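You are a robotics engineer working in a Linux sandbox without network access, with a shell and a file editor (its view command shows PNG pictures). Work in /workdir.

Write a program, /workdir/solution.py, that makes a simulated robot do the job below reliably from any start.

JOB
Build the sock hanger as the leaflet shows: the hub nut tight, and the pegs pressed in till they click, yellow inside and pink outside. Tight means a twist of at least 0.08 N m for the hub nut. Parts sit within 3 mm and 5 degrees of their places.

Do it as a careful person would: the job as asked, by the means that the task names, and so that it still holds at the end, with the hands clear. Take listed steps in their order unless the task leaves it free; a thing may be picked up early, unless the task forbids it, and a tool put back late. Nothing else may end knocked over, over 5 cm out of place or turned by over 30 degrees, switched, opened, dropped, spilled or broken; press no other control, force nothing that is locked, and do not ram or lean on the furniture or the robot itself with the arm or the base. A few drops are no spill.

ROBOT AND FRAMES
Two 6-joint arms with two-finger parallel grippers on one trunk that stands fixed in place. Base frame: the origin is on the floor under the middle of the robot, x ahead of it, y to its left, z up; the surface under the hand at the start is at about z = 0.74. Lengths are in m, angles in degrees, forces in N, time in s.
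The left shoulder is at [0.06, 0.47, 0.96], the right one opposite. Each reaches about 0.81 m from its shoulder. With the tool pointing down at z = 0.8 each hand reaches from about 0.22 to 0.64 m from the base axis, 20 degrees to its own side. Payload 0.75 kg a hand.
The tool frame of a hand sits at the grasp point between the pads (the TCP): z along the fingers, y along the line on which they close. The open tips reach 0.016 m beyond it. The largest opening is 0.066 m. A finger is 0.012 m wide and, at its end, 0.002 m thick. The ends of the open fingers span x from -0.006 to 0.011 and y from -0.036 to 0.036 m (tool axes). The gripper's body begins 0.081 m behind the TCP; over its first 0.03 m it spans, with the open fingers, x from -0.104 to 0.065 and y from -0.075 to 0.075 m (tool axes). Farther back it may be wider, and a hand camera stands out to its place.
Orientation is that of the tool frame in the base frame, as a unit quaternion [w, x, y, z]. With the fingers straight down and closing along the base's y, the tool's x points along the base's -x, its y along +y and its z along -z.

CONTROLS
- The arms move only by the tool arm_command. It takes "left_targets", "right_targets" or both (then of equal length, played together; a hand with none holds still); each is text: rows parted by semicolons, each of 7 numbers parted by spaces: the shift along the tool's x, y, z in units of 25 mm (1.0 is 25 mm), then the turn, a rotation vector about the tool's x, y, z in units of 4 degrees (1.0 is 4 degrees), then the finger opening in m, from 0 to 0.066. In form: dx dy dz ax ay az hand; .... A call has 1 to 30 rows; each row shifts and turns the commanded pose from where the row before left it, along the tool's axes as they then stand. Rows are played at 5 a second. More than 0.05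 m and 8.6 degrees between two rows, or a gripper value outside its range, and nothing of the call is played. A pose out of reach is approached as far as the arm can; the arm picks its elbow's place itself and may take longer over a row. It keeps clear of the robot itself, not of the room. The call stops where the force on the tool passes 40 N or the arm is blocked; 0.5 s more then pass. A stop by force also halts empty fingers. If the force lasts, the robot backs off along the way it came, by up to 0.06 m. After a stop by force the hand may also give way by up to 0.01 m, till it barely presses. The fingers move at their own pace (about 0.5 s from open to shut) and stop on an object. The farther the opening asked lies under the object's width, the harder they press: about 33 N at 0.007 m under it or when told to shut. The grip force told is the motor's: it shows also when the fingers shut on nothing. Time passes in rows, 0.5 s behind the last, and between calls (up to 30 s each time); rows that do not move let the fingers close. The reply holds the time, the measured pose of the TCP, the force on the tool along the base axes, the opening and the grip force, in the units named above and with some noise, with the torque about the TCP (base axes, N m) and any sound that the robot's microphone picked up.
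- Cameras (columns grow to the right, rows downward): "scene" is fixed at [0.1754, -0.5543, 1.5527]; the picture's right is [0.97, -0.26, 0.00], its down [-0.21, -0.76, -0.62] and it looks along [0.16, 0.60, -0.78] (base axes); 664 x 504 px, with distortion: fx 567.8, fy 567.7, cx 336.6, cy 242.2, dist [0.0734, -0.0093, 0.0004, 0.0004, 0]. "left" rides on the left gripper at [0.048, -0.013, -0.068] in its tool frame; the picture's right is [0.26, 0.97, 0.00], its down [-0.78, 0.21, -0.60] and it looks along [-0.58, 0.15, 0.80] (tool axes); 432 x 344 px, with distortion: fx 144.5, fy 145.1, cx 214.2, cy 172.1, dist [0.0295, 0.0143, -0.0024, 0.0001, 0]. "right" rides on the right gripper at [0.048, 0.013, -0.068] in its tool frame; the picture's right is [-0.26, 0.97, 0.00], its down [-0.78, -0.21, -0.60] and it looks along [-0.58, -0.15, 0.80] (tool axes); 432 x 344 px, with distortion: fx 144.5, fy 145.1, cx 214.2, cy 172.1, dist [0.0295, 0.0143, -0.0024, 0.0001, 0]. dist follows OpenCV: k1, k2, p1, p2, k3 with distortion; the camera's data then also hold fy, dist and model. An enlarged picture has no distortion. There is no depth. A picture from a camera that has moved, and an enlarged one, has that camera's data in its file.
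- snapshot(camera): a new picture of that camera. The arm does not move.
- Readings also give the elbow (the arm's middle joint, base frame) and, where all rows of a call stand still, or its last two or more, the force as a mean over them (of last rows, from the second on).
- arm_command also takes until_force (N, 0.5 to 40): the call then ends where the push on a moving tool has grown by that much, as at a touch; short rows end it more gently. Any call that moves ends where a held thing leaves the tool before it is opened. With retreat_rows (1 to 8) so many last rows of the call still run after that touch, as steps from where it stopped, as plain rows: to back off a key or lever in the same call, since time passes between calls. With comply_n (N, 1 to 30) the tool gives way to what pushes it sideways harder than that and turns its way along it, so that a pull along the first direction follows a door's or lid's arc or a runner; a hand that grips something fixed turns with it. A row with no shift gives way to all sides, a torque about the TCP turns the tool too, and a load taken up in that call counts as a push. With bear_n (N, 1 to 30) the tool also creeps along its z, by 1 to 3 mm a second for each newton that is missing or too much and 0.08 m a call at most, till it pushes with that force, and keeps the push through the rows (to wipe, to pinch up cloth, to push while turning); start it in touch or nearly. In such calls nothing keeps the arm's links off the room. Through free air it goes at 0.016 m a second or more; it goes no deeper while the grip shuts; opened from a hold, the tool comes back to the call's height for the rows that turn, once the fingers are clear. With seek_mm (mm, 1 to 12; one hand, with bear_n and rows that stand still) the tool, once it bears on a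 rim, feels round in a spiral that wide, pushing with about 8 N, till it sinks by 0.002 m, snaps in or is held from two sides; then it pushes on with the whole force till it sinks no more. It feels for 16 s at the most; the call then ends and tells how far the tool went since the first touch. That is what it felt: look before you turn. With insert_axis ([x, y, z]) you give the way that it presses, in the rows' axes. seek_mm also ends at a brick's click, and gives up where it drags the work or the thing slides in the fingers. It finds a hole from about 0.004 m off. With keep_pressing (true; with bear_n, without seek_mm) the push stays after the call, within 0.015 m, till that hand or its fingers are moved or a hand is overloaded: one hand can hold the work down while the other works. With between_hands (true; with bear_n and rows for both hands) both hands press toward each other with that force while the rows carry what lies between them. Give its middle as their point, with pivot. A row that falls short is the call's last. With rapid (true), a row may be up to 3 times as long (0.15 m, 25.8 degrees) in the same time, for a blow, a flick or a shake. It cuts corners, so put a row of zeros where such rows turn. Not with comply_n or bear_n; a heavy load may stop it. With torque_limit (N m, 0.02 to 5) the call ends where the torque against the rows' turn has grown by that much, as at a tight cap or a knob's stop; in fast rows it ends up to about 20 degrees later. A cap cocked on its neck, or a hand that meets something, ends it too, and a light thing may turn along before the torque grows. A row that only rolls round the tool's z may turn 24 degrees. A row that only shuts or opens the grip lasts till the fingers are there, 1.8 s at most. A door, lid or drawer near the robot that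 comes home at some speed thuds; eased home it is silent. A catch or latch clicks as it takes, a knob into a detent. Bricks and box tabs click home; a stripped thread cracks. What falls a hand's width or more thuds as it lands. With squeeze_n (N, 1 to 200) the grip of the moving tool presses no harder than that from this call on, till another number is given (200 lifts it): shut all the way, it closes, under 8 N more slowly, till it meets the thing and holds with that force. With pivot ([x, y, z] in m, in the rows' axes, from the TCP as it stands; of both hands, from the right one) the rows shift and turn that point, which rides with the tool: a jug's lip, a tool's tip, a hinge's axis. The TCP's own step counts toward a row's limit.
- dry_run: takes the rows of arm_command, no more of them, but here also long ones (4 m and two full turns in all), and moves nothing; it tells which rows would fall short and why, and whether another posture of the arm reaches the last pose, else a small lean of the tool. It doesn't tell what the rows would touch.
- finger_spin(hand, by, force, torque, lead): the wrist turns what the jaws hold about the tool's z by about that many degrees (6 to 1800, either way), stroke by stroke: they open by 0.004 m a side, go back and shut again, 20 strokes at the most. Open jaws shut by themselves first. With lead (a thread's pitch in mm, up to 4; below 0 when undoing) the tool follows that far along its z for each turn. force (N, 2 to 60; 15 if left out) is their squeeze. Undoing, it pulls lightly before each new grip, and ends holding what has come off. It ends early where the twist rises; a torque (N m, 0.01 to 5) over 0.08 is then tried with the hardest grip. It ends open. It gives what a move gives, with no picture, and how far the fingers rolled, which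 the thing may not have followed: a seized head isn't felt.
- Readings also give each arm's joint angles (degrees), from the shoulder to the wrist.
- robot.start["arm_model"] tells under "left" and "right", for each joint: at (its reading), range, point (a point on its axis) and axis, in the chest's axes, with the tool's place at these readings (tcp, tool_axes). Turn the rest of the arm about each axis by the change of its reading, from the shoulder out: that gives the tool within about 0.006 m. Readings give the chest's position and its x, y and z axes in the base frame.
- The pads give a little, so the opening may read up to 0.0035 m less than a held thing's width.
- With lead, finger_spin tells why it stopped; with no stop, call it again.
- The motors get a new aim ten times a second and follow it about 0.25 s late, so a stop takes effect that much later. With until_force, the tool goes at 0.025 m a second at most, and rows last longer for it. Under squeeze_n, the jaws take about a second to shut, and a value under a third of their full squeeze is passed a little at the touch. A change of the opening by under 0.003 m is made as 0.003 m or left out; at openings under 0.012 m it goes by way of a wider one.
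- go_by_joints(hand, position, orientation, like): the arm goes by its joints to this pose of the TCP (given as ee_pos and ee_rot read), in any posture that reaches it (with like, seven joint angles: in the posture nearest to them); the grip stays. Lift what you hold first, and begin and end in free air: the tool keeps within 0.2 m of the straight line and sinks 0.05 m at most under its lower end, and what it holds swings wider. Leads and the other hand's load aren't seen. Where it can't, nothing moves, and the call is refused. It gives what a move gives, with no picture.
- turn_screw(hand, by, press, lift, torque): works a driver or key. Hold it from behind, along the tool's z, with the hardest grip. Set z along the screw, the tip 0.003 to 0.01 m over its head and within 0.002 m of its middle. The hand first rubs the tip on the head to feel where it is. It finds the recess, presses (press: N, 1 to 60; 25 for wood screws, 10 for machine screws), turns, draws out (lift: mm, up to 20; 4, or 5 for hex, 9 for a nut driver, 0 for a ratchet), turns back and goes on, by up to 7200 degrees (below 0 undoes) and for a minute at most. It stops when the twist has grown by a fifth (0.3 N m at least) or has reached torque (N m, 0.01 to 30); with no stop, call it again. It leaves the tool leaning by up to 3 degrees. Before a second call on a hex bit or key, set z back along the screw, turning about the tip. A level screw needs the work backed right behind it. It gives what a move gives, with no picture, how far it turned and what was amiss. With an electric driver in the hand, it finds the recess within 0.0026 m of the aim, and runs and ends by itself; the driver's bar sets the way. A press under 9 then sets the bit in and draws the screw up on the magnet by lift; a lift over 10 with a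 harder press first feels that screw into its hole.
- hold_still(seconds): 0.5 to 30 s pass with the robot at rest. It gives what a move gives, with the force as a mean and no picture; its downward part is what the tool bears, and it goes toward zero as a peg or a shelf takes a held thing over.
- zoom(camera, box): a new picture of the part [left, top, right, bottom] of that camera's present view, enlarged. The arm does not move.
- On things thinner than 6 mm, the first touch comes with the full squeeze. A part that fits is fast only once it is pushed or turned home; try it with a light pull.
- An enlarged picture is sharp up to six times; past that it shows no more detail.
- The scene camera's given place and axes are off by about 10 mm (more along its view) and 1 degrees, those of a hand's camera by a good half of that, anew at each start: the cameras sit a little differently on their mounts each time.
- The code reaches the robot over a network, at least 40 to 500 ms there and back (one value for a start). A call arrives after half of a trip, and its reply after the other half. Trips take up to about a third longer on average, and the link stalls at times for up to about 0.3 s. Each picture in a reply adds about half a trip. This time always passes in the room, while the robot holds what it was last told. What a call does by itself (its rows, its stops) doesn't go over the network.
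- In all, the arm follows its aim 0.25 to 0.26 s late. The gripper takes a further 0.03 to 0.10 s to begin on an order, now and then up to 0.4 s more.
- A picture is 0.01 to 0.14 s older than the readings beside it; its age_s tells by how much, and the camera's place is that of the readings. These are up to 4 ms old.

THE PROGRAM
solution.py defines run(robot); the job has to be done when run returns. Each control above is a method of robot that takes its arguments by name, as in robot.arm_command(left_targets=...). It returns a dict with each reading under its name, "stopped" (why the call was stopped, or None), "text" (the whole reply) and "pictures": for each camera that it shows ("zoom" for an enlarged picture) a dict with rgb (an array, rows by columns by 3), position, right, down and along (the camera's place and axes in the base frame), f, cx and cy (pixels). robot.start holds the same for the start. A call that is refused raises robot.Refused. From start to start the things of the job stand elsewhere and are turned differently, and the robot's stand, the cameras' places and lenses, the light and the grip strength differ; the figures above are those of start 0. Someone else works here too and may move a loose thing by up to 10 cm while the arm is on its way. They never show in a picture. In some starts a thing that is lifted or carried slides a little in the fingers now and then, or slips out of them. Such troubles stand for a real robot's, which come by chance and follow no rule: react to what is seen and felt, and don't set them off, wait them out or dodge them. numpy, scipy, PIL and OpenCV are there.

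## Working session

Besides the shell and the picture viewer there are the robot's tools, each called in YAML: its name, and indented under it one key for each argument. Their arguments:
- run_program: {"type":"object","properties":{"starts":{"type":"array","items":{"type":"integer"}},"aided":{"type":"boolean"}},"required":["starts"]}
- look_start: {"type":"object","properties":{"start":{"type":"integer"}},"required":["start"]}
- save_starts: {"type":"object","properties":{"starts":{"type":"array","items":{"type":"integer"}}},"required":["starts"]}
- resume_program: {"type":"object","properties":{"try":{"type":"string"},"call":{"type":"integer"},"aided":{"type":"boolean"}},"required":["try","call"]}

Start 0 reads:
clock: 0.0
left_ee_pos: [0.2848, 0.0486, 1.0598]
left_ee_rot: [-0.005, 0.003, 1.0, 0.01]
left_contact_force: [-0.4, 0.0, 0.0]
left_ft_torque: [-0.01, -0.05, 0.01]
left_finger_gap: 0.0659
left_finger_force: 0.0
left_joint angles: [61.9, 26.7, 0.0, 52.1, 0.0, 102.5, 61.6]
left_elbow: [0.1478, 0.3043, 1.2011]
right_ee_pos: [0.3798, -0.2934, 0.9919]
right_ee_rot: [-0.008, -0.002, 1.0, -0.005]
right_contact_force: [0.8, -0.9, -0.4]
right_ft_torque: [-0.05, 0.02, 0.01]
right_finger_gap: 0.0659
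right_finger_force: 0.0
right_joint angles: [29.0, 3.2, 0.0, 99.2, -0.1, 78.7, 28.8]
right_elbow: [0.1269, -0.4331, 1.2561]
chest position: [0.0, 0.0001, 0.96]
chest axes: [[1.0, 0.0, 0.0], [0.0, 1.0, 0.0], [0.0, 0.0, 1.0]]
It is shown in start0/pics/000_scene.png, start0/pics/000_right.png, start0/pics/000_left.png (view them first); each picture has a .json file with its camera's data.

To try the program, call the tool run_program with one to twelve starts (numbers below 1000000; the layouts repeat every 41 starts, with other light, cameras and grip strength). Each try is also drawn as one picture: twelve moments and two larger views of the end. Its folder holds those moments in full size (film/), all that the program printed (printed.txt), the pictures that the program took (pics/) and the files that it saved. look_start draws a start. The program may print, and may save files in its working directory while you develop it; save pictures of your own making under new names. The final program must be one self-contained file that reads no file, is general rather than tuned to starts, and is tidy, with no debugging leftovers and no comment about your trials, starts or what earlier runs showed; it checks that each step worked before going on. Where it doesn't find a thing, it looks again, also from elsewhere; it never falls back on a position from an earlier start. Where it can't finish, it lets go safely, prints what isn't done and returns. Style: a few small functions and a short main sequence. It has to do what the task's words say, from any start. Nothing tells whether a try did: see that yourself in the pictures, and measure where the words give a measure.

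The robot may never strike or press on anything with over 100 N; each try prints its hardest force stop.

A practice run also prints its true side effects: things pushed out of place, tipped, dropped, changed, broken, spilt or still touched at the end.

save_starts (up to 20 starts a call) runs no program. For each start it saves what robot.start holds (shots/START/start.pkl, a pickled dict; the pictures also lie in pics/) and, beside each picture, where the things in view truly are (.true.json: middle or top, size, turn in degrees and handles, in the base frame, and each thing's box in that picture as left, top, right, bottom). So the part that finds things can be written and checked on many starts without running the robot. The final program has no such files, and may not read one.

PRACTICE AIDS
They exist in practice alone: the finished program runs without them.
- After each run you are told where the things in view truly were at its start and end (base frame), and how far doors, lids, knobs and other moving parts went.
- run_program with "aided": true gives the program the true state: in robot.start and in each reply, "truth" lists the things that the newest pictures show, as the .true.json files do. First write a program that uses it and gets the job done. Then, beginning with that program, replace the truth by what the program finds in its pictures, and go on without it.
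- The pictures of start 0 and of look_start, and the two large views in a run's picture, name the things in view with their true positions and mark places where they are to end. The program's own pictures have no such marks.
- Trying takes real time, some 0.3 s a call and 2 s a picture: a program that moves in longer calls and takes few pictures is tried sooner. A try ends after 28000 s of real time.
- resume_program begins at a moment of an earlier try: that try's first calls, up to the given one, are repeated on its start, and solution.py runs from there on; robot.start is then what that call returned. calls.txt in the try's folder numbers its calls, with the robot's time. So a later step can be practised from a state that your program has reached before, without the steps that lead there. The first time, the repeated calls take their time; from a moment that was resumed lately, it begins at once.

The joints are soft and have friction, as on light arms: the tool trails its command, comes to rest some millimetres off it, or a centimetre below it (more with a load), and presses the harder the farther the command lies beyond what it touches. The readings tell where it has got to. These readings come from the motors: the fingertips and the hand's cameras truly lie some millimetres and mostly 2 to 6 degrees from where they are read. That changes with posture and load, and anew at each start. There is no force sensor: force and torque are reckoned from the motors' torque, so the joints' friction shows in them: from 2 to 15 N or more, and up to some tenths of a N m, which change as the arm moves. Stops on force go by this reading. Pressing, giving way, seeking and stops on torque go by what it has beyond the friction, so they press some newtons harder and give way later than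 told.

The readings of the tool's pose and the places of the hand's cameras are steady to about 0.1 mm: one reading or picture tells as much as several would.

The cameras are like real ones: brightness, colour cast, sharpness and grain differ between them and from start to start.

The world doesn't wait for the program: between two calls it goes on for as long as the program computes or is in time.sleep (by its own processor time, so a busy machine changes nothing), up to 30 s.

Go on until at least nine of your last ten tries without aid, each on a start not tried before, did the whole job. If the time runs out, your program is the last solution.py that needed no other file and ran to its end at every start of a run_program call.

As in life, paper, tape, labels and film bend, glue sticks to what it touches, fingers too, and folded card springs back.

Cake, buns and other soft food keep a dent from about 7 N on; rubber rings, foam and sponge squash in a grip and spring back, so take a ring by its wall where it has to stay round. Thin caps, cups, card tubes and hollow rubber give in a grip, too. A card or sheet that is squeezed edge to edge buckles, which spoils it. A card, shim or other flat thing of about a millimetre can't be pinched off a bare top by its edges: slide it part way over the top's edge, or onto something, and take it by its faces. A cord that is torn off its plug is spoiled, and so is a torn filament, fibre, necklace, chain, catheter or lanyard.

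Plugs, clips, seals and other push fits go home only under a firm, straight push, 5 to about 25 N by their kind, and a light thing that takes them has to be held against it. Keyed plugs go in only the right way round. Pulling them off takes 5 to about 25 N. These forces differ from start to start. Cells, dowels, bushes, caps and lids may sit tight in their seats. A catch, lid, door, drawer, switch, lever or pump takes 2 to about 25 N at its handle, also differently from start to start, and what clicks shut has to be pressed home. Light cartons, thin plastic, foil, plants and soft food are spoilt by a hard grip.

```bash
cd /workdir; ls -laR . | head -50; cat start0/pics/*.json; nproc; free -g; python3 --version
```

```text
.:
total 16
drwxr-xr-x  4 agent agent 4096 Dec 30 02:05 .
drwxr-xr-x 22 root  root  4096 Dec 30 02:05 ..
drwxr-xr-x  2 agent agent 4096 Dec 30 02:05 pics
drwxr-xr-x  3 agent agent 4096 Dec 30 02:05 start0

./pics:
total 8
drwxr-xr-x 2 agent agent 4096 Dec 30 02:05 .
drwxr-xr-x 4 agent agent 4096 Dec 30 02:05 ..

./start0:
total 12
drwxr-xr-x 3 agent agent 4096 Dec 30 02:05 .
drwxr-xr-x 4 agent agent 4096 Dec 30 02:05 ..
drwxr-xr-x 2 agent agent 4096 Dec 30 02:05 pics

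./start0/pics:
total 940
drwxr-xr-x 2 agent agent   4096 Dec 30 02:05 .
drwxr-xr-x 3 agent agent   4096 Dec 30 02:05 ..
-rw-r--r-- 1 agent agent    275 Jan  1  1970 000_left.json
-rw-r--r-- 1 agent agent 262042 Jan  1  1970 000_left.png
-rw-r--r-- 1 agent agent    279 Jan  1  1970 000_right.json
-rw-r--r-- 1 agent agent 196490 Jan  1  1970 000_right.png
-rw-r--r-- 1 agent agent    277 Jan  1  1970 000_scene.json
-rw-r--r-- 1 agent agent 480031 Jan  1  1970 000_scene.png
{"position": [0.2373, 0.0349, 1.1285], "right": [-0.2502, 0.9679, 0.0217], "down": [0.7838, 0.1894, 0.5914], "along": [0.5683, 0.165, -0.8062], "f": 144.5, "cx": 214.2, "cy": 172.1, "fy": 145.1, "dist": [0.0295, 0.0143, -0.0024, 0.0001, 0], "model": "radial", "age_s": 0.018}{"position": [0.3336, -0.2805, 1.0604], "right": [0.2534, 0.9673, -0.0162], "down": [0.7863, -0.1962, 0.5857], "along": [0.5633, -0.1612, -0.8103], "f": 144.5, "cx": 214.2, "cy": 172.1, "fy": 145.1, "dist": [0.0295, 0.0143, -0.0024, 0.0001, 0], "model": "radial", "age_s": 0.043}{"position": [0.1754, -0.5543, 1.5527], "right": [0.9651, -0.2619, 0.0], "down": [-0.2054, -0.7568, -0.6206], "along": [0.1625, 0.5989, -0.7842], "f": 567.8, "cx": 336.6, "cy": 242.2, "fy": 567.7, "dist": [0.0734, -0.0093, 0.0004, 0.0004, 0], "model": "radial", "age_s": 0.047}2
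               total        used        free      shared  buff/cache   available
Mem:               3           0           3           0           0           3
Swap:              0           0           0
Python 3.13.15
```

View /workdir/start0/pics/000_scene.png

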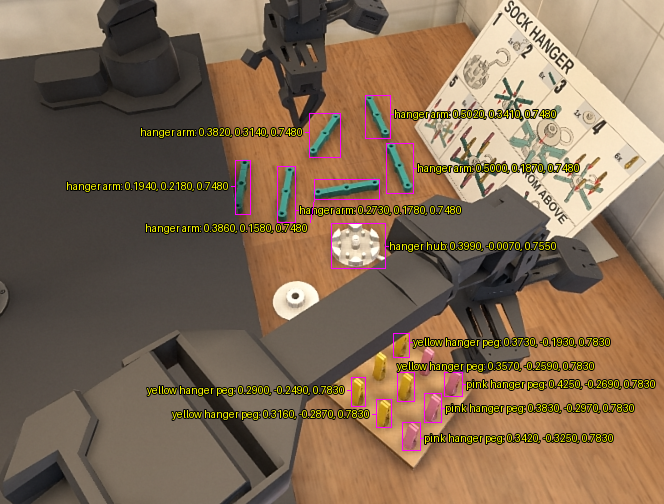

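View /workdir/start0/pics/000_right.png

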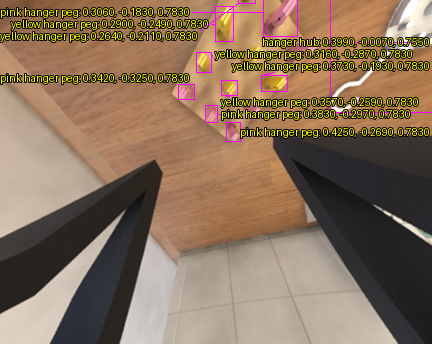

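View /workdir/start0/pics/000_left.png

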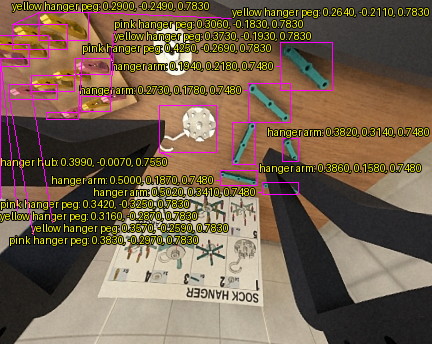

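save_starts:
  starts: [0,1,2,3,4,5,6,7,8,9,10,11,12,13,14,15,16,17,18,19]

```text
shots/0: start.pkl, pics/000_scene.true.json, pics/000_right.true.json, pics/000_left.true.json
shots/1: start.pkl, pics/000_scene.true.json, pics/000_right.true.json, pics/000_left.true.json
shots/2: start.pkl, pics/000_scene.true.json, pics/000_right.true.json, pics/000_left.true.json
shots/3: start.pkl, pics/000_scene.true.json, pics/000_right.true.json, pics/000_left.true.json
shots/4: start.pkl, pics/000_scene.true.json, pics/000_right.true.json, pics/000_left.true.json
shots/5: start.pkl, pics/000_scene.true.json, pics/000_right.true.json, pics/000_left.true.json
shots/6: start.pkl, pics/000_scene.true.json, pics/000_right.true.json, pics/000_left.true.json
shots/7: start.pkl, pics/000_scene.true.json, pics/000_right.true.json, pics/000_left.true.json
shots/8: start.pkl, pics/000_scene.true.json, pics/000_right.true.json, pics/000_left.true.json
shots/9: start.pkl, pics/000_scene.true.json, pics/000_right.true.json, pics/000_left.true.json
shots/10: start.pkl, pics/000_scene.true.json, pics/000_right.true.json, pics/000_left.true.json
shots/11: start.pkl, pics/000_scene.true.json, pics/000_right.true.json, pics/000_left.true.json
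shots/12: start.pkl, pics/000_scene.true.json, pics/000_right.true.json, pics/000_left.true.json
shots/13: start.pkl, pics/000_scene.true.json, pics/000_right.true.json, pics/000_left.true.json
shots/14: start.pkl, pics/000_scene.true.json, pics/000_right.true.json, pics/000_left.true.json
shots/15: start.pkl, pics/000_scene.true.json, pics/000_right.true.json, pics/000_left.true.json
shots/16: start.pkl, pics/000_scene.true.json, pics/000_right.true.json, pics/000_left.true.json
shots/17: start.pkl, pics/000_scene.true.json, pics/000_right.true.json, pics/000_left.true.json
shots/18: start.pkl, pics/000_scene.true.json, pics/000_right.true.json, pics/000_left.true.json
shots/19: start.pkl, pics/000_scene.true.json, pics/000_right.true.json, pics/000_left.true.json
```

look_start:
  start: 1

```text
clock: 0.0
left_ee_pos: [0.2866, -0.0279, 0.9466]
left_ee_rot: [-0.005, 0.003, 1.0, 0.011]
left_contact_force: [0.4, -0.5, 1.1]
left_ft_torque: [-0.01, -0.02, -0.02]
left_finger_gap: 0.066
left_finger_force: 0.1
left_joint angles: [65.5, 44.4, 0.0, 43.1, 0.0, 94.0, 65.2]
left_elbow: [0.165, 0.2401, 1.1329]
right_ee_pos: [0.3332, -0.3764, 1.0352]
right_ee_rot: [-0.009, -0.001, 1.0, -0.003]
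right_contact_force: [0.0, -0.8, -0.6]
right_ft_torque: [0.04, 0.0, 0.0]
right_finger_gap: 0.066
right_finger_force: 0.0
right_joint angles: [19.0, -12.3, 0.0, 108.2, -0.1, 85.2, 18.9]
right_elbow: [0.055, -0.472, 1.266]
chest position: [0.0001, -0.0001, 0.9598]
chest axes: [[1.0, 0.0, 0.0], [0.0, 1.0, 0.0], [0.0, 0.0, 1.0]]
pictures: runs/002_start1/pics/000_scene.png, runs/002_start1/pics/000_right.png, runs/002_start1/pics/000_left.png
```

```bash
cd /workdir; ls; ls -R shots/0 runs; cat shots/0/pics/000_scene.true.json; python3 -c "
import pickle
d=pickle.load(open('shots/0/start.pkl','rb'))
for k,v in d.items():
    if k=='pictures':
        for c,p in v.items(): print(c,{a:(b if a!='rgb' else b.shape) for a,b in p.items()})
    else: print(k,':',v)
"; pip list 2>/dev/null
```

```text
pics
runs
shots
start0
runs:
002_start1

runs/002_start1:
pics

runs/002_start1/pics:
000_left.json
000_left.png
000_right.json
000_right.png
000_scene.json
000_scene.png

shots/0:
pics
start.pkl

shots/0/pics:
000_left.json
000_left.png
000_left.true.json
000_right.json
000_right.png
000_right.true.json
000_scene.json
000_scene.png
000_scene.true.json
{"time_s": 0.0, "things": [{"name": "hanger hub", "centre": [0.399, -0.007, 0.755], "size": [0.086, 0.181, 0.032], "yaw": -135.0, "tilt": 0, "foot_top_z": [0.739, 0.771], "box": [331, 223, 385, 268]}, {"name": "hanger arm", "centre": [0.194, 0.218, 0.748], "size": [0.127, 0.018, 0.016], "yaw": -106.0, "tilt": 0, "foot_top_z": [0.74, 0.756], "box": [235, 160, 250, 214]}, {"name": "hanger arm", "centre": [0.273, 0.178, 0.748], "size": [0.127, 0.018, 0.016], "yaw": -109.0, "tilt": 0, "foot_top_z": [0.74, 0.756], "box": [277, 166, 295, 222]}, {"name": "hanger arm", "centre": [0.382, 0.314, 0.748], "size": [0.127, 0.018, 0.016], "yaw": 51.0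, "tilt": 0, "foot_top_z": [0.74, 0.756], "box": [309, 113, 340, 157]}, {"name": "hanger arm", "centre": [0.5, 0.187, 0.748], "size": [0.127, 0.018, 0.016], "yaw": 89.0, "tilt": 0, "foot_top_z": [0.74, 0.756], "box": [386, 143, 413, 193]}, {"name": "hanger arm", "centre": [0.502, 0.341, 0.748], "size": [0.127, 0.018, 0.016], "yaw": 91.0, "tilt": 0, "foot_top_z": [0.74, 0.756], "box": [365, 95, 390, 138]}, {"name": "hanger arm", "centre": [0.386, 0.158, 0.748], "size": [0.127, 0.018, 0.016], "yaw": -2.0, "tilt": 0, "foot_top_z": [0.74, 0.756], "box": [314, 179, 379, 199]}, {"name": "yellow hanger peg", "centre": [0.373, -0.193, 0.783], "size": [0.018, 0.018, 0.074], "yaw": 34.0, "tilt": 0, "foot_top_z": [0.746, 0.82], "box": [393, 333, 409, 357]}, {"name": "pink hanger peg", "centre": [0.425, -0.269, 0.783], "size": [0.018, 0.018, 0.074], "yaw": 34.0, "tilt": 0, "foot_top_z": [0.746, 0.82], "box": [444, 372, 462, 396]}, {"name": "yellow hanger peg", "centre": [0.29, -0.249, 0.783], "size": [0.018, 0.018, 0.074], "yaw": 34.0, "tilt": 0, "foot_top_z": [0.746, 0.82], "box": [351, 377, 365, 406]}, {"name": "pink hanger peg", "centre": [0.342, -0.325, 0.783], "size": [0.018, 0.018, 0.074], "yaw": 34.0, "tilt": 0, "foot_top_z": [0.746, 0.82], "box": [402, 422, 420, 450]}, {"name": "yellow hanger peg", "centre": [0.316, -0.287, 0.783], "size": [0.018, 0.018, 0.074], "yaw": 34.0, "tilt": 0, "foot_top_z": [0.746, 0.82], "box": [376, 399, 391, 427]}, {"name": "pink hanger peg", "centre": [0.306, -0.183, 0.783], "size": [0.018, 0.018, 0.074], "yaw": 34.0, "tilt": 0, "foot_top_z": [0.746, 0.82]}, {"name": "yellow hanger peg", "centre": [0.357, -0.259, 0.783], "size": [0.018, 0.018, 0.074], "yaw": 34.0, "tilt": 0, "foot_top_z": [0.746, 0.82], "box": [397, 372, 414, 401]}, {"name": "pink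 hanger peg", "centre": [0.383, -0.297, 0.783], "size": [0.018, 0.018, 0.074], "yaw": 34.0, "tilt": 0, "foot_top_z": [0.746, 0.82], "box": [424, 393, 441, 422]}, {"name": "yellow hanger peg", "centre": [0.264, -0.211, 0.783], "size": [0.018, 0.018, 0.074], "yaw": 34.0, "tilt": 0, "foot_top_z": [0.746, 0.82]}]}stopped : None
text : clock: 0.0
left_ee_pos: [0.2848, 0.0486, 1.0598]
left_ee_rot: [-0.005, 0.003, 1.0, 0.01]
left_contact_force: [-0.4, 0.0, 0.0]
left_ft_torque: [-0.01, -0.05, 0.01]
left_finger_gap: 0.0659
left_finger_force: 0.0
left_joint angles: [61.9, 26.7, 0.0, 52.1, 0.0, 102.5, 61.6]
left_elbow: [0.1478, 0.3043, 1.2011]
right_ee_pos: [0.3798, -0.2934, 0.9919]
right_ee_rot: [-0.008, -0.002, 1.0, -0.005]
right_contact_force: [0.8, -0.9, -0.4]
right_ft_torque: [-0.05, 0.02, 0.01]
right_finger_gap: 0.0659
right_finger_force: 0.0
right_joint angles: [29.0, 3.2, 0.0, 99.2, -0.1, 78.7, 28.8]
right_elbow: [0.1269, -0.4331, 1.2561]
chest position: [0.0, 0.0001, 0.96]
chest axes: [[1.0, 0.0, 0.0], [0.0, 1.0, 0.0], [0.0, 0.0, 1.0]]
clock : 0.0
left_ee_pos : [0.2848, 0.0486, 1.0598]
left_ee_rot : [-0.005, 0.003, 1.0, 0.01]
left_contact_force : [-0.4, 0.0, 0.0]
left_ft_torque : [-0.01, -0.05, 0.01]
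left_finger_gap : 0.0659
left_finger_force : 0.0
left_joint angles : [61.9, 26.7, 0.0, 52.1, 0.0, 102.5, 61.6]
left_elbow : [0.1478, 0.3043, 1.2011]
right_ee_pos : [0.3798, -0.2934, 0.9919]
right_ee_rot : [-0.008, -0.002, 1.0, -0.005]
right_contact_force : [0.8, -0.9, -0.4]
right_ft_torque : [-0.05, 0.02, 0.01]
right_finger_gap : 0.0659
right_finger_force : 0.0
right_joint angles : [29.0, 3.2, 0.0, 99.2, -0.1, 78.7, 28.8]
right_elbow : [0.1269, -0.4331, 1.2561]
chest position : [0.0, 0.0001, 0.96]
chest axes : [[1.0, 0.0, 0.0], [0.0, 1.0, 0.0], [0.0, 0.0, 1.0]]
scene {'position': array([ 0.1754, -0.5543,  1.5527]), 'right': array([ 0.9651, -0.2619,  0.    ]), 'down': array([-0.2054, -0.7568, -0.6206]), 'along': array([ 0.1625,  0.5989, -0.7842]), 'f': 567.8, 'cx': 336.6, 'cy': 242.2, 'fy': 567.7, 'dist': array([ 0.0734, -0.0093,  0.0004,  0.0004,  0.    ]), 'model': 'radial', 'age_s': 0.047, 'rgb': (504, 664, 3)}
right {'position': array([ 0.3336, -0.2805,  1.0604]), 'right': array([ 0.2534,  0.9673, -0.0162]), 'down': array([ 0.7863, -0.1962,  0.5857]), 'along': array([ 0.5633, -0.1612, -0.8103]), 'f': 144.5, 'cx': 214.2, 'cy': 172.1, 'fy': 145.1, 'dist': array([ 0.0295,  0.0143, -0.0024,  0.0001,  0.    ]), 'model': 'radial', 'age_s': 0.043, 'rgb': (344, 432, 3)}
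left {'position': array([0.2373, 0.0349, 1.1285]), 'right': array([-0.2502,  0.9679,  0.0217]), 'down': array([0.7838, 0.1894, 0.5914]), 'along': array([ 0.5683,  0.165 , -0.8062]), 'f': 144.5, 'cx': 214.2, 'cy': 172.1, 'fy': 145.1, 'dist': array([ 0.0295,  0.0143, -0.0024,  0.0001,  0.    ]), 'model': 'radial', 'age_s': 0.018, 'rgb': (344, 432, 3)}
arm_model : {'left': {'at': [61.9, 26.67, 0.0, 52.15, 0.02, 102.53, 61.57], 'range': [[-175.0, 175.0], [-104.0, 70.0], [0.0, 0.0], [2.0, 178.0], [-175.0, 175.0], [-105.0, 126.0], [-175.0, 175.0]], 'point': [[0.06, 0.47, -0.048], [0.06, 0.47, 0.0], [0.06, 0.47, 0.0], [0.1485, 0.3043, 0.2413], [0.2409, 0.1312, 0.2801], [0.2871, 0.0446, 0.2995], [0.2859, 0.0468, 0.1948]], 'axis': [[0.0, 0.0, -1.0], [0.8821, 0.471, 0.0], [0.0, 0.0, 0.0], [0.8821, 0.471, 0.0], [-0.462, 0.8654, -0.1939], [0.8822, 0.4709, -0.0003], [0.0114, -0.0207, 0.9997]], 'slides': [False, False, False, False, False, False, False], 'tcp': [0.2849, 0.0488, 0.0998], 'tool_axes': [[-0.9999, 0.0049, 0.0107], [0.0051, 0.9998, 0.0206], [-0.0106, 0.0207, -0.9997]]}, 'right': {'at': [28.99, 3.22, 0.0, 99.23, -0.09, 78.7, 28.76], 'range': [[-175.0, 175.0], [-104.0, 70.0], [0.0, 0.0], [2.0, 178.0], [-175.0, 175.0], [-105.0, 126.0], [-175.0, 175.0]], 'point': [[0.06, -0.47, -0.0481], [0.06, -0.47, 0.0], [0.06, -0.47, 0.0], [0.1267, -0.433, 0.2962], [0.2976, -0.3384, 0.2531], [0.383, -0.2911, 0.2315], [0.3812, -0.2922, 0.1268]], 'axis': [[0.0, 0.0, 1.0], [-0.4846, 0.8747, 0.0], [0.0, 0.0, 0.0], [-0.4846, 0.8747, 0.0], [0.8542, 0.4732, -0.2157], [-0.4849, 0.8746, -0.0015], [-0.0169, -0.0111, -0.9998]], 'slides': [False, False, False, False, False, False, False], 'tcp': [0.3797, -0.2933, 0.0318], 'tool_axes': [[-0.9999, -0.0033, 0.0161], [-0.0035, 0.9999, -0.011], [-0.0161, -0.0111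, -0.9998]]}}
```

View /workdir/runs/002_start1/pics/000_scene.png

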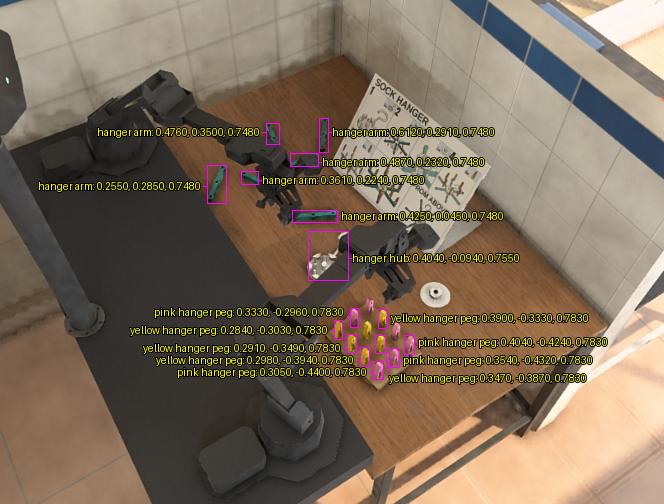

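```bash
cd /workdir; mkdir -p dev; cat > dev/mont.py <<'E'
import pickle,sys,numpy as np,cv2
def load(s): return pickle.load(open(f'/workdir/shots/{s}/start.pkl','rb'))
for k in range(0,20,6):
    ims=[]
    for s in range(k,min(k+6,20)):
        im=load(s)['pictures']['scene']['rgb'].copy()
        cv2.putText(im,str(s),(10,30),0,1,(255,0,0),2)
        ims.append(im)
    while len(ims)<6: ims.append(np.zeros_like(ims[0]))
    M=np.vstack([np.hstack(ims[:3]),np.hstack(ims[3:])])
    cv2.imwrite(f'/workdir/dev/m{k}.png',M[:,:,::-1])
for s in range(20):
    d=load(s);p=d['pictures']['scene']
    print(s,p['position'],p['along'],p['f'],p['rgb'].shape,d['pictures']['left']['f'],d['left_ee_pos'],d['right_ee_pos'],d['chest position'],d['arm_model']['left']['point'][1])
E
python3 dev/mont.py
```

```text
0 [ 0.1754 -0.5543  1.5527] [ 0.1625  0.5989 -0.7842] 567.8 (504, 664, 3) 144.5 [0.2848, 0.0486, 1.0598] [0.3798, -0.2934, 0.9919] [0.0, 0.0001, 0.96] [0.06, 0.47, 0.0]
1 [-0.1639 -0.9438  2.2166] [ 0.3278  0.5044 -0.7988] 687.5 (504, 664, 3) 144.5 [0.2866, -0.0279, 0.9466] [0.3332, -0.3764, 1.0352] [0.0001, -0.0001, 0.9598] [0.06, 0.47, 0.0]
2 [-0.1498  0.6441  1.9076] [ 0.4068 -0.3843 -0.8288] 687.5 (504, 664, 3) 144.5 [0.3814, 0.1689, 0.9735] [0.3219, -0.1457, 1.0384] [-0.0, 0.0002, 0.9601] [0.06, 0.47, 0.0]
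3 [9.0000e-04 5.9630e-01 1.6093e+00] [ 0.3015 -0.5027 -0.8102] 450.5 (504, 664, 3) 144.5 [0.3447, 0.0745, 1.0209] [0.3187, -0.1537, 1.0486] [0.0001, -0.0001, 0.9601] [0.06, 0.47, 0.0]
4 [-0.1354  0.5552  1.5503] [ 0.5325 -0.4884 -0.6913] 575.7 (504, 664, 3) 144.5 [0.3484, 0.0543, 0.9835] [0.3327, -0.2542, 1.0786] [0.0, 0.0001, 0.96] [0.06, 0.47, 0.0]
5 [ 0.175  -0.6601  1.8503] [ 0.2295  0.5583 -0.7972] 687.5 (504, 664, 3) 144.5 [0.3298, 0.127, 1.0311] [0.3208, -0.1484, 1.0414] [-0.0001, -0.0001, 0.96] [0.06, 0.47, 0.0]
6 [ 0.1269 -0.5682  1.6565] [ 0.2794  0.5029 -0.8179] 563.1 (504, 664, 3) 144.5 [0.351, 0.0341, 1.01] [0.3771, -0.2933, 1.0065] [0.0001, -0.0, 0.9599] [0.06, 0.47, 0.0]
7 [0.206  0.1737 1.8048] [ 0.1731 -0.1418 -0.9746] 514.7 (504, 664, 3) 144.5 [0.3381, 0.1014, 0.9699] [0.3915, -0.2799, 1.0258] [0.0, -0.0, 0.96] [0.06, 0.47, 0.0]
8 [ 0.1167 -0.7679  1.8594] [ 0.2076  0.576  -0.7907] 661.8 (504, 664, 3) 144.5 [0.3499, 0.0449, 0.9986] [0.4659, -0.3356, 1.0001] [-0.0001, -0.0001, 0.9599] [0.06, 0.47, 0.0]
9 [-0.038  -0.2222  2.074 ] [ 0.2428  0.2125 -0.9465] 687.5 (504, 664, 3) 144.5 [0.276, 0.0864, 1.0758] [0.3561, -0.2182, 1.0429] [0.0002, -0.0001, 0.96] [0.06, 0.47, 0.0]
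10 [ 0.3608 -0.607   1.4755] [ 0.1126  0.6759 -0.7283] 607.5 (504, 664, 3) 144.5 [0.391, 0.1446, 0.9739] [0.3643, -0.2038, 1.0152] [-0.0, -0.0001, 0.96] [0.06, 0.47, 0.0]
11 [0.0438 0.3158 1.7232] [ 0.2811 -0.2344 -0.9306] 593.7 (504, 664, 3) 144.5 [0.3091, 0.1735, 1.0523] [0.317, -0.1564, 1.0671] [-0.0001, -0.0, 0.9598] [0.06, 0.47, 0.0]
12 [-0.0093  0.4932  1.602 ] [ 0.3551 -0.5332 -0.7679] 613.9 (504, 664, 3) 144.5 [0.2883, 0.0226, 1.0577] [0.3389, -0.3271, 1.0515] [0.0, 0.0001, 0.96] [0.06, 0.47, 0.0]
13 [-0.2125 -0.7367  2.1796] [ 0.3877  0.4888 -0.7815] 687.5 (504, 664, 3) 144.5 [0.3325, 0.1207, 1.0191] [0.3306, -0.1218, 0.9998] [0.0001, 0.0001, 0.9599] [0.06, 0.47, 0.0]
14 [0.0211 0.4311 1.6948] [ 0.2862 -0.4383 -0.852 ] 527.9 (504, 664, 3) 144.5 [0.3503, 0.0413, 0.9966] [0.4383, -0.3537, 1.0213] [-0.0001, -0.0001, 0.9599] [0.06, 0.47, 0.0]
15 [-0.0977 -1.0891  1.949 ] [ 0.2751  0.7016 -0.6573] 687.5 (504, 664, 3) 144.5 [0.3662, 0.202, 1.0307] [0.2774, -0.0796, 1.0412] [-0.0002, -0.0002, 0.9602] [0.06, 0.47, 0.0]
16 [ 0.2982 -0.711   1.3739] [ 0.0389  0.805  -0.592 ] 589.6 (504, 664, 3) 144.5 [0.2635, 0.1207, 1.0734] [0.3677, -0.1991, 1.0035] [0.0002, -0.0, 0.9599] [0.06, 0.47, 0.0]
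17 [-0.1121  0.5159  1.5086] [ 0.4933 -0.5093 -0.7052] 545.5 (504, 664, 3) 144.5 [0.2877, -0.0111, 0.9827] [0.3171, -0.3108, 1.0201] [0.0001, -0.0002, 0.9598] [0.06, 0.47, 0.0]
18 [ 0.1671 -0.5242  1.6537] [ 0.2431  0.4321 -0.8684] 564.4 (504, 664, 3) 144.5 [0.3486, 0.0577, 1.03] [0.3854, -0.2467, 0.9937] [-0.0001, 0.0001, 0.9599] [0.06, 0.47, 0.0]
19 [-0.0446 -0.3745  1.6139] [ 0.4899  0.3429 -0.8015] 482.5 (504, 664, 3) 144.5 [0.3411, 0.0897, 0.9743] [0.4691, -0.3765, 1.0144] [-0.0001, -0.0001, 0.96] [0.06, 0.47, 0.0]
```

View /workdir/dev/m0.png

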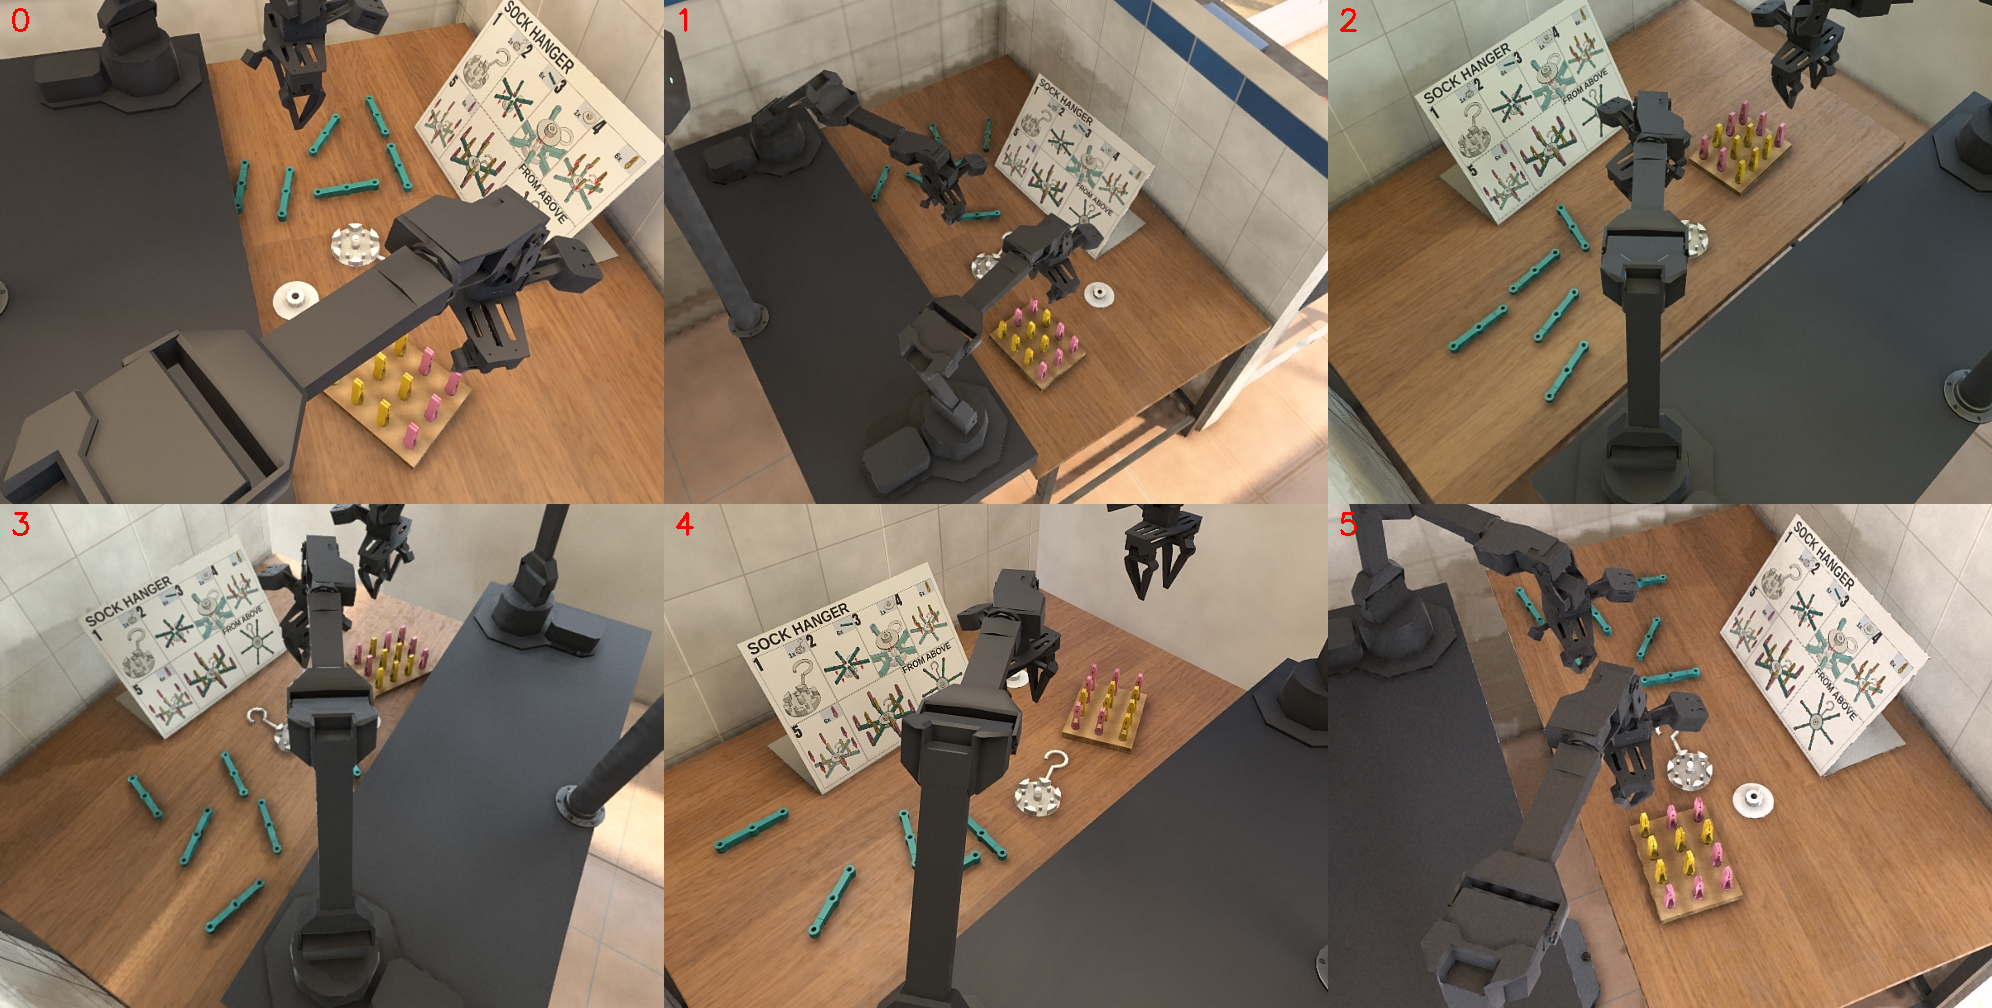

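View /workdir/dev/m6.png

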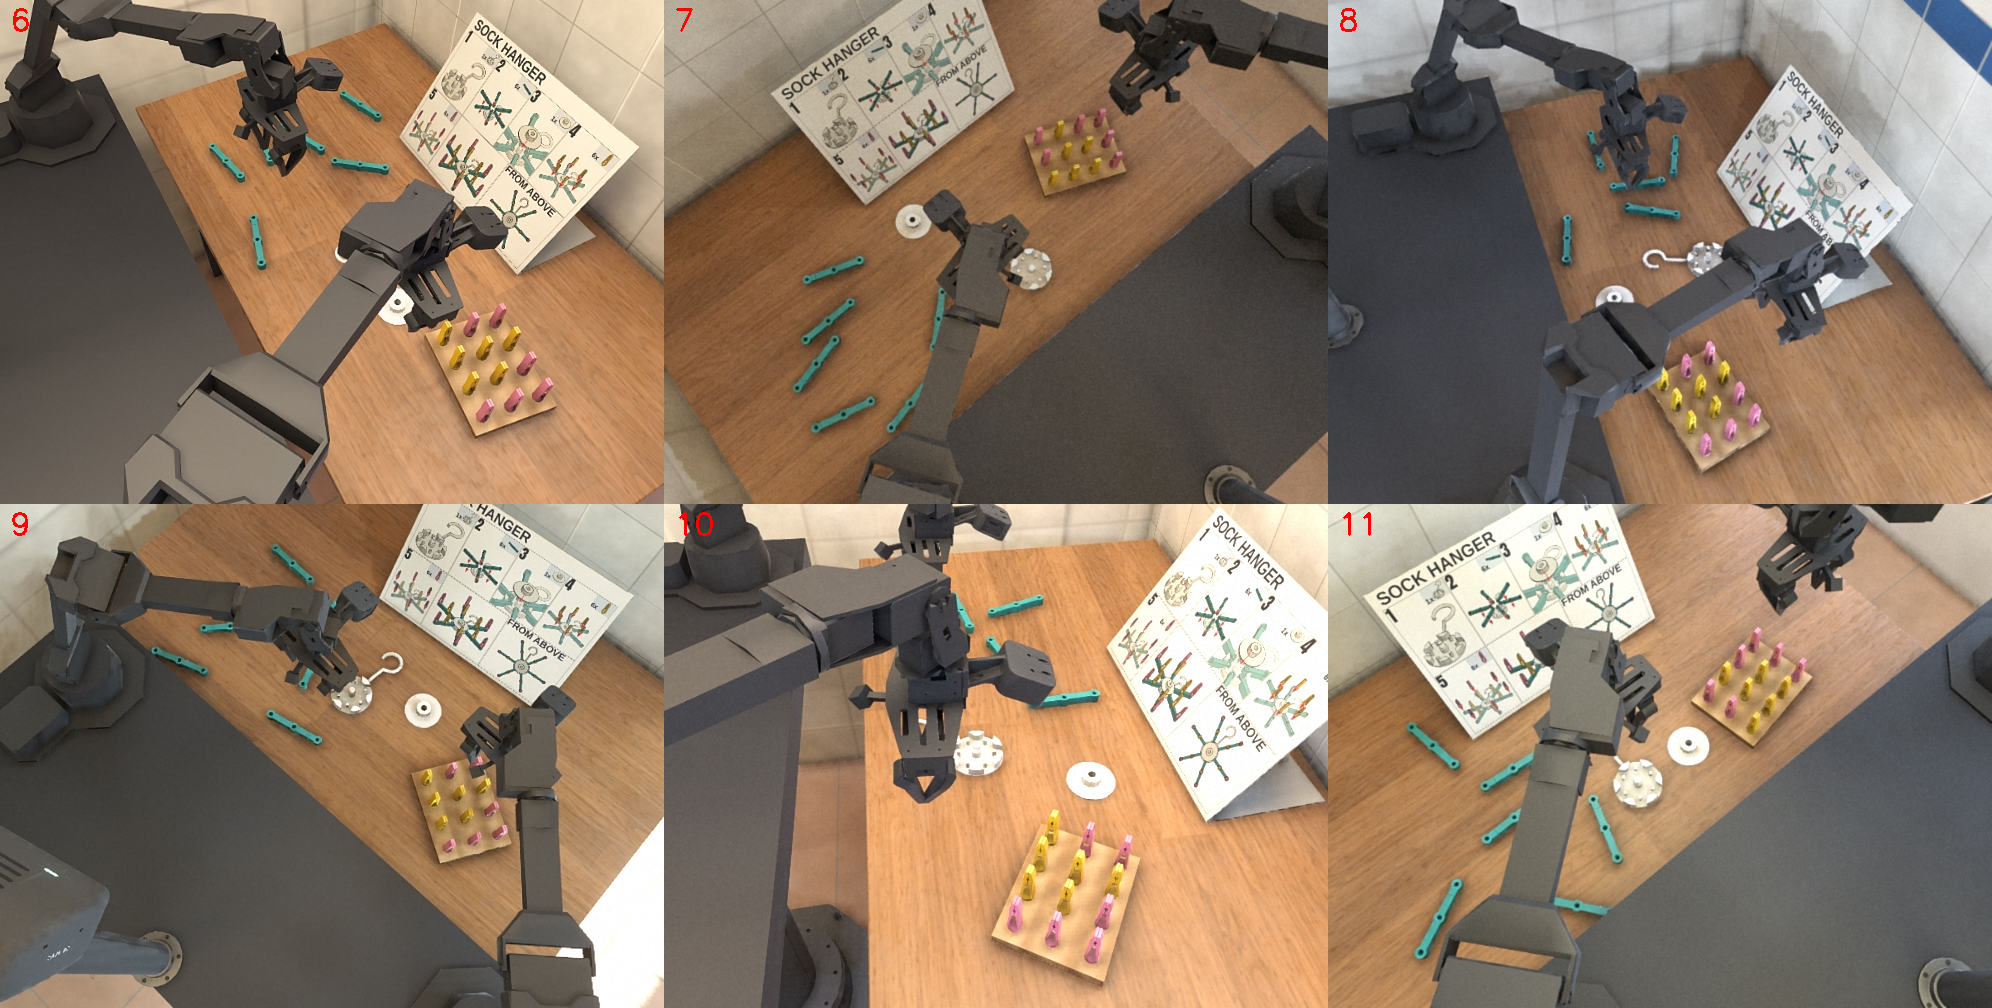

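View /workdir/dev/m12.png

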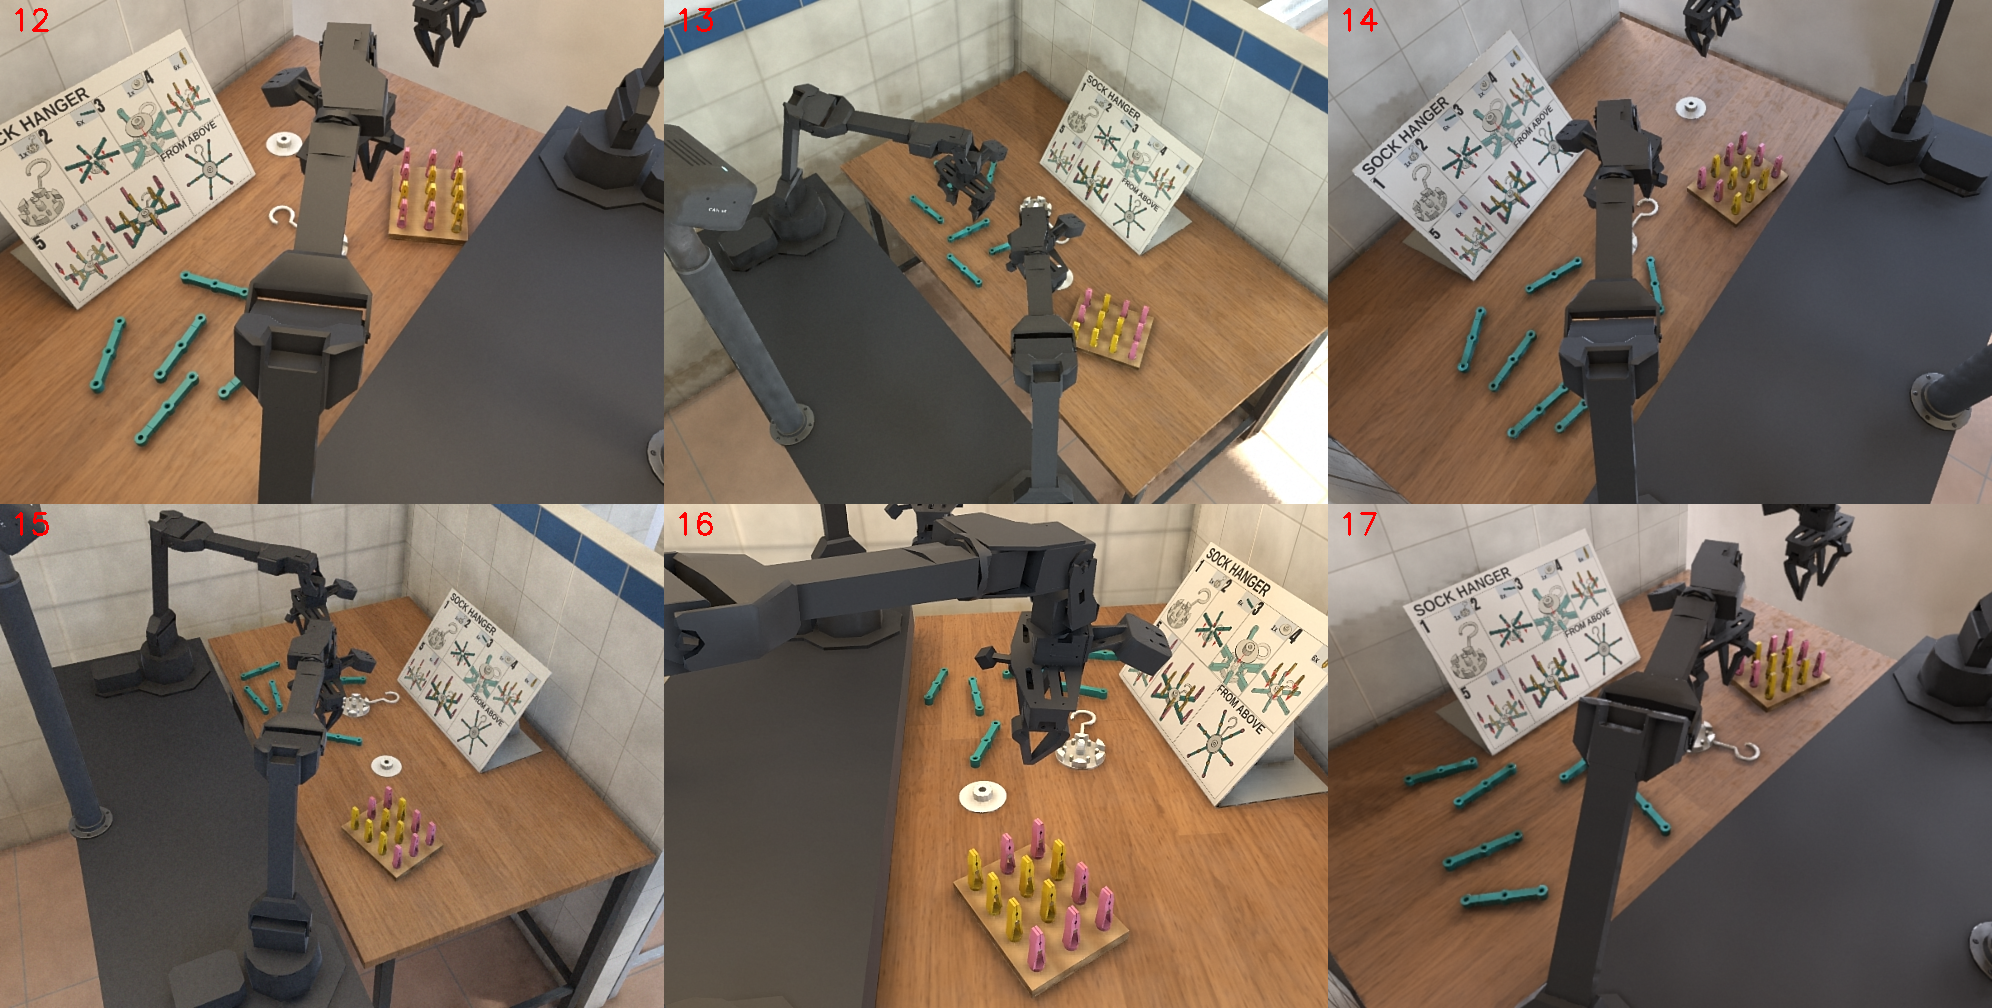

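save_starts:
  starts: [20,21,22,23,24,25,26,27,28,29,30,31,32,33,34,35,36,37,38,39]

```text
shots/20: start.pkl, pics/000_scene.true.json, pics/000_right.true.json, pics/000_left.true.json
shots/21: start.pkl, pics/000_scene.true.json, pics/000_right.true.json, pics/000_left.true.json
shots/22: start.pkl, pics/000_scene.true.json, pics/000_right.true.json, pics/000_left.true.json
shots/23: start.pkl, pics/000_scene.true.json, pics/000_right.true.json, pics/000_left.true.json
shots/24: start.pkl, pics/000_scene.true.json, pics/000_right.true.json, pics/000_left.true.json
shots/25: start.pkl, pics/000_scene.true.json, pics/000_right.true.json, pics/000_left.true.json
shots/26: start.pkl, pics/000_scene.true.json, pics/000_right.true.json, pics/000_left.true.json
shots/27: start.pkl, pics/000_scene.true.json, pics/000_right.true.json, pics/000_left.true.json
shots/28: start.pkl, pics/000_scene.true.json, pics/000_right.true.json, pics/000_left.true.json
shots/29: start.pkl, pics/000_scene.true.json, pics/000_right.true.json, pics/000_left.true.json
shots/30: start.pkl, pics/000_scene.true.json, pics/000_right.true.json, pics/000_left.true.json
shots/31: start.pkl, pics/000_scene.true.json, pics/000_right.true.json, pics/000_left.true.json
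shots/32: start.pkl, pics/000_scene.true.json, pics/000_right.true.json, pics/000_left.true.json
shots/33: start.pkl, pics/000_scene.true.json, pics/000_right.true.json, pics/000_left.true.json
shots/34: start.pkl, pics/000_scene.true.json, pics/000_right.true.json, pics/000_left.true.json
shots/35: start.pkl, pics/000_scene.true.json, pics/000_right.true.json, pics/000_left.true.json
shots/36: start.pkl, pics/000_scene.true.json, pics/000_right.true.json, pics/000_left.true.json
shots/37: start.pkl, pics/000_scene.true.json, pics/000_right.true.json, pics/000_left.true.json
shots/38: start.pkl, pics/000_scene.true.json, pics/000_right.true.json, pics/000_left.true.json
shots/39: start.pkl, pics/000_scene.true.json, pics/000_right.true.json, pics/000_left.true.json
```

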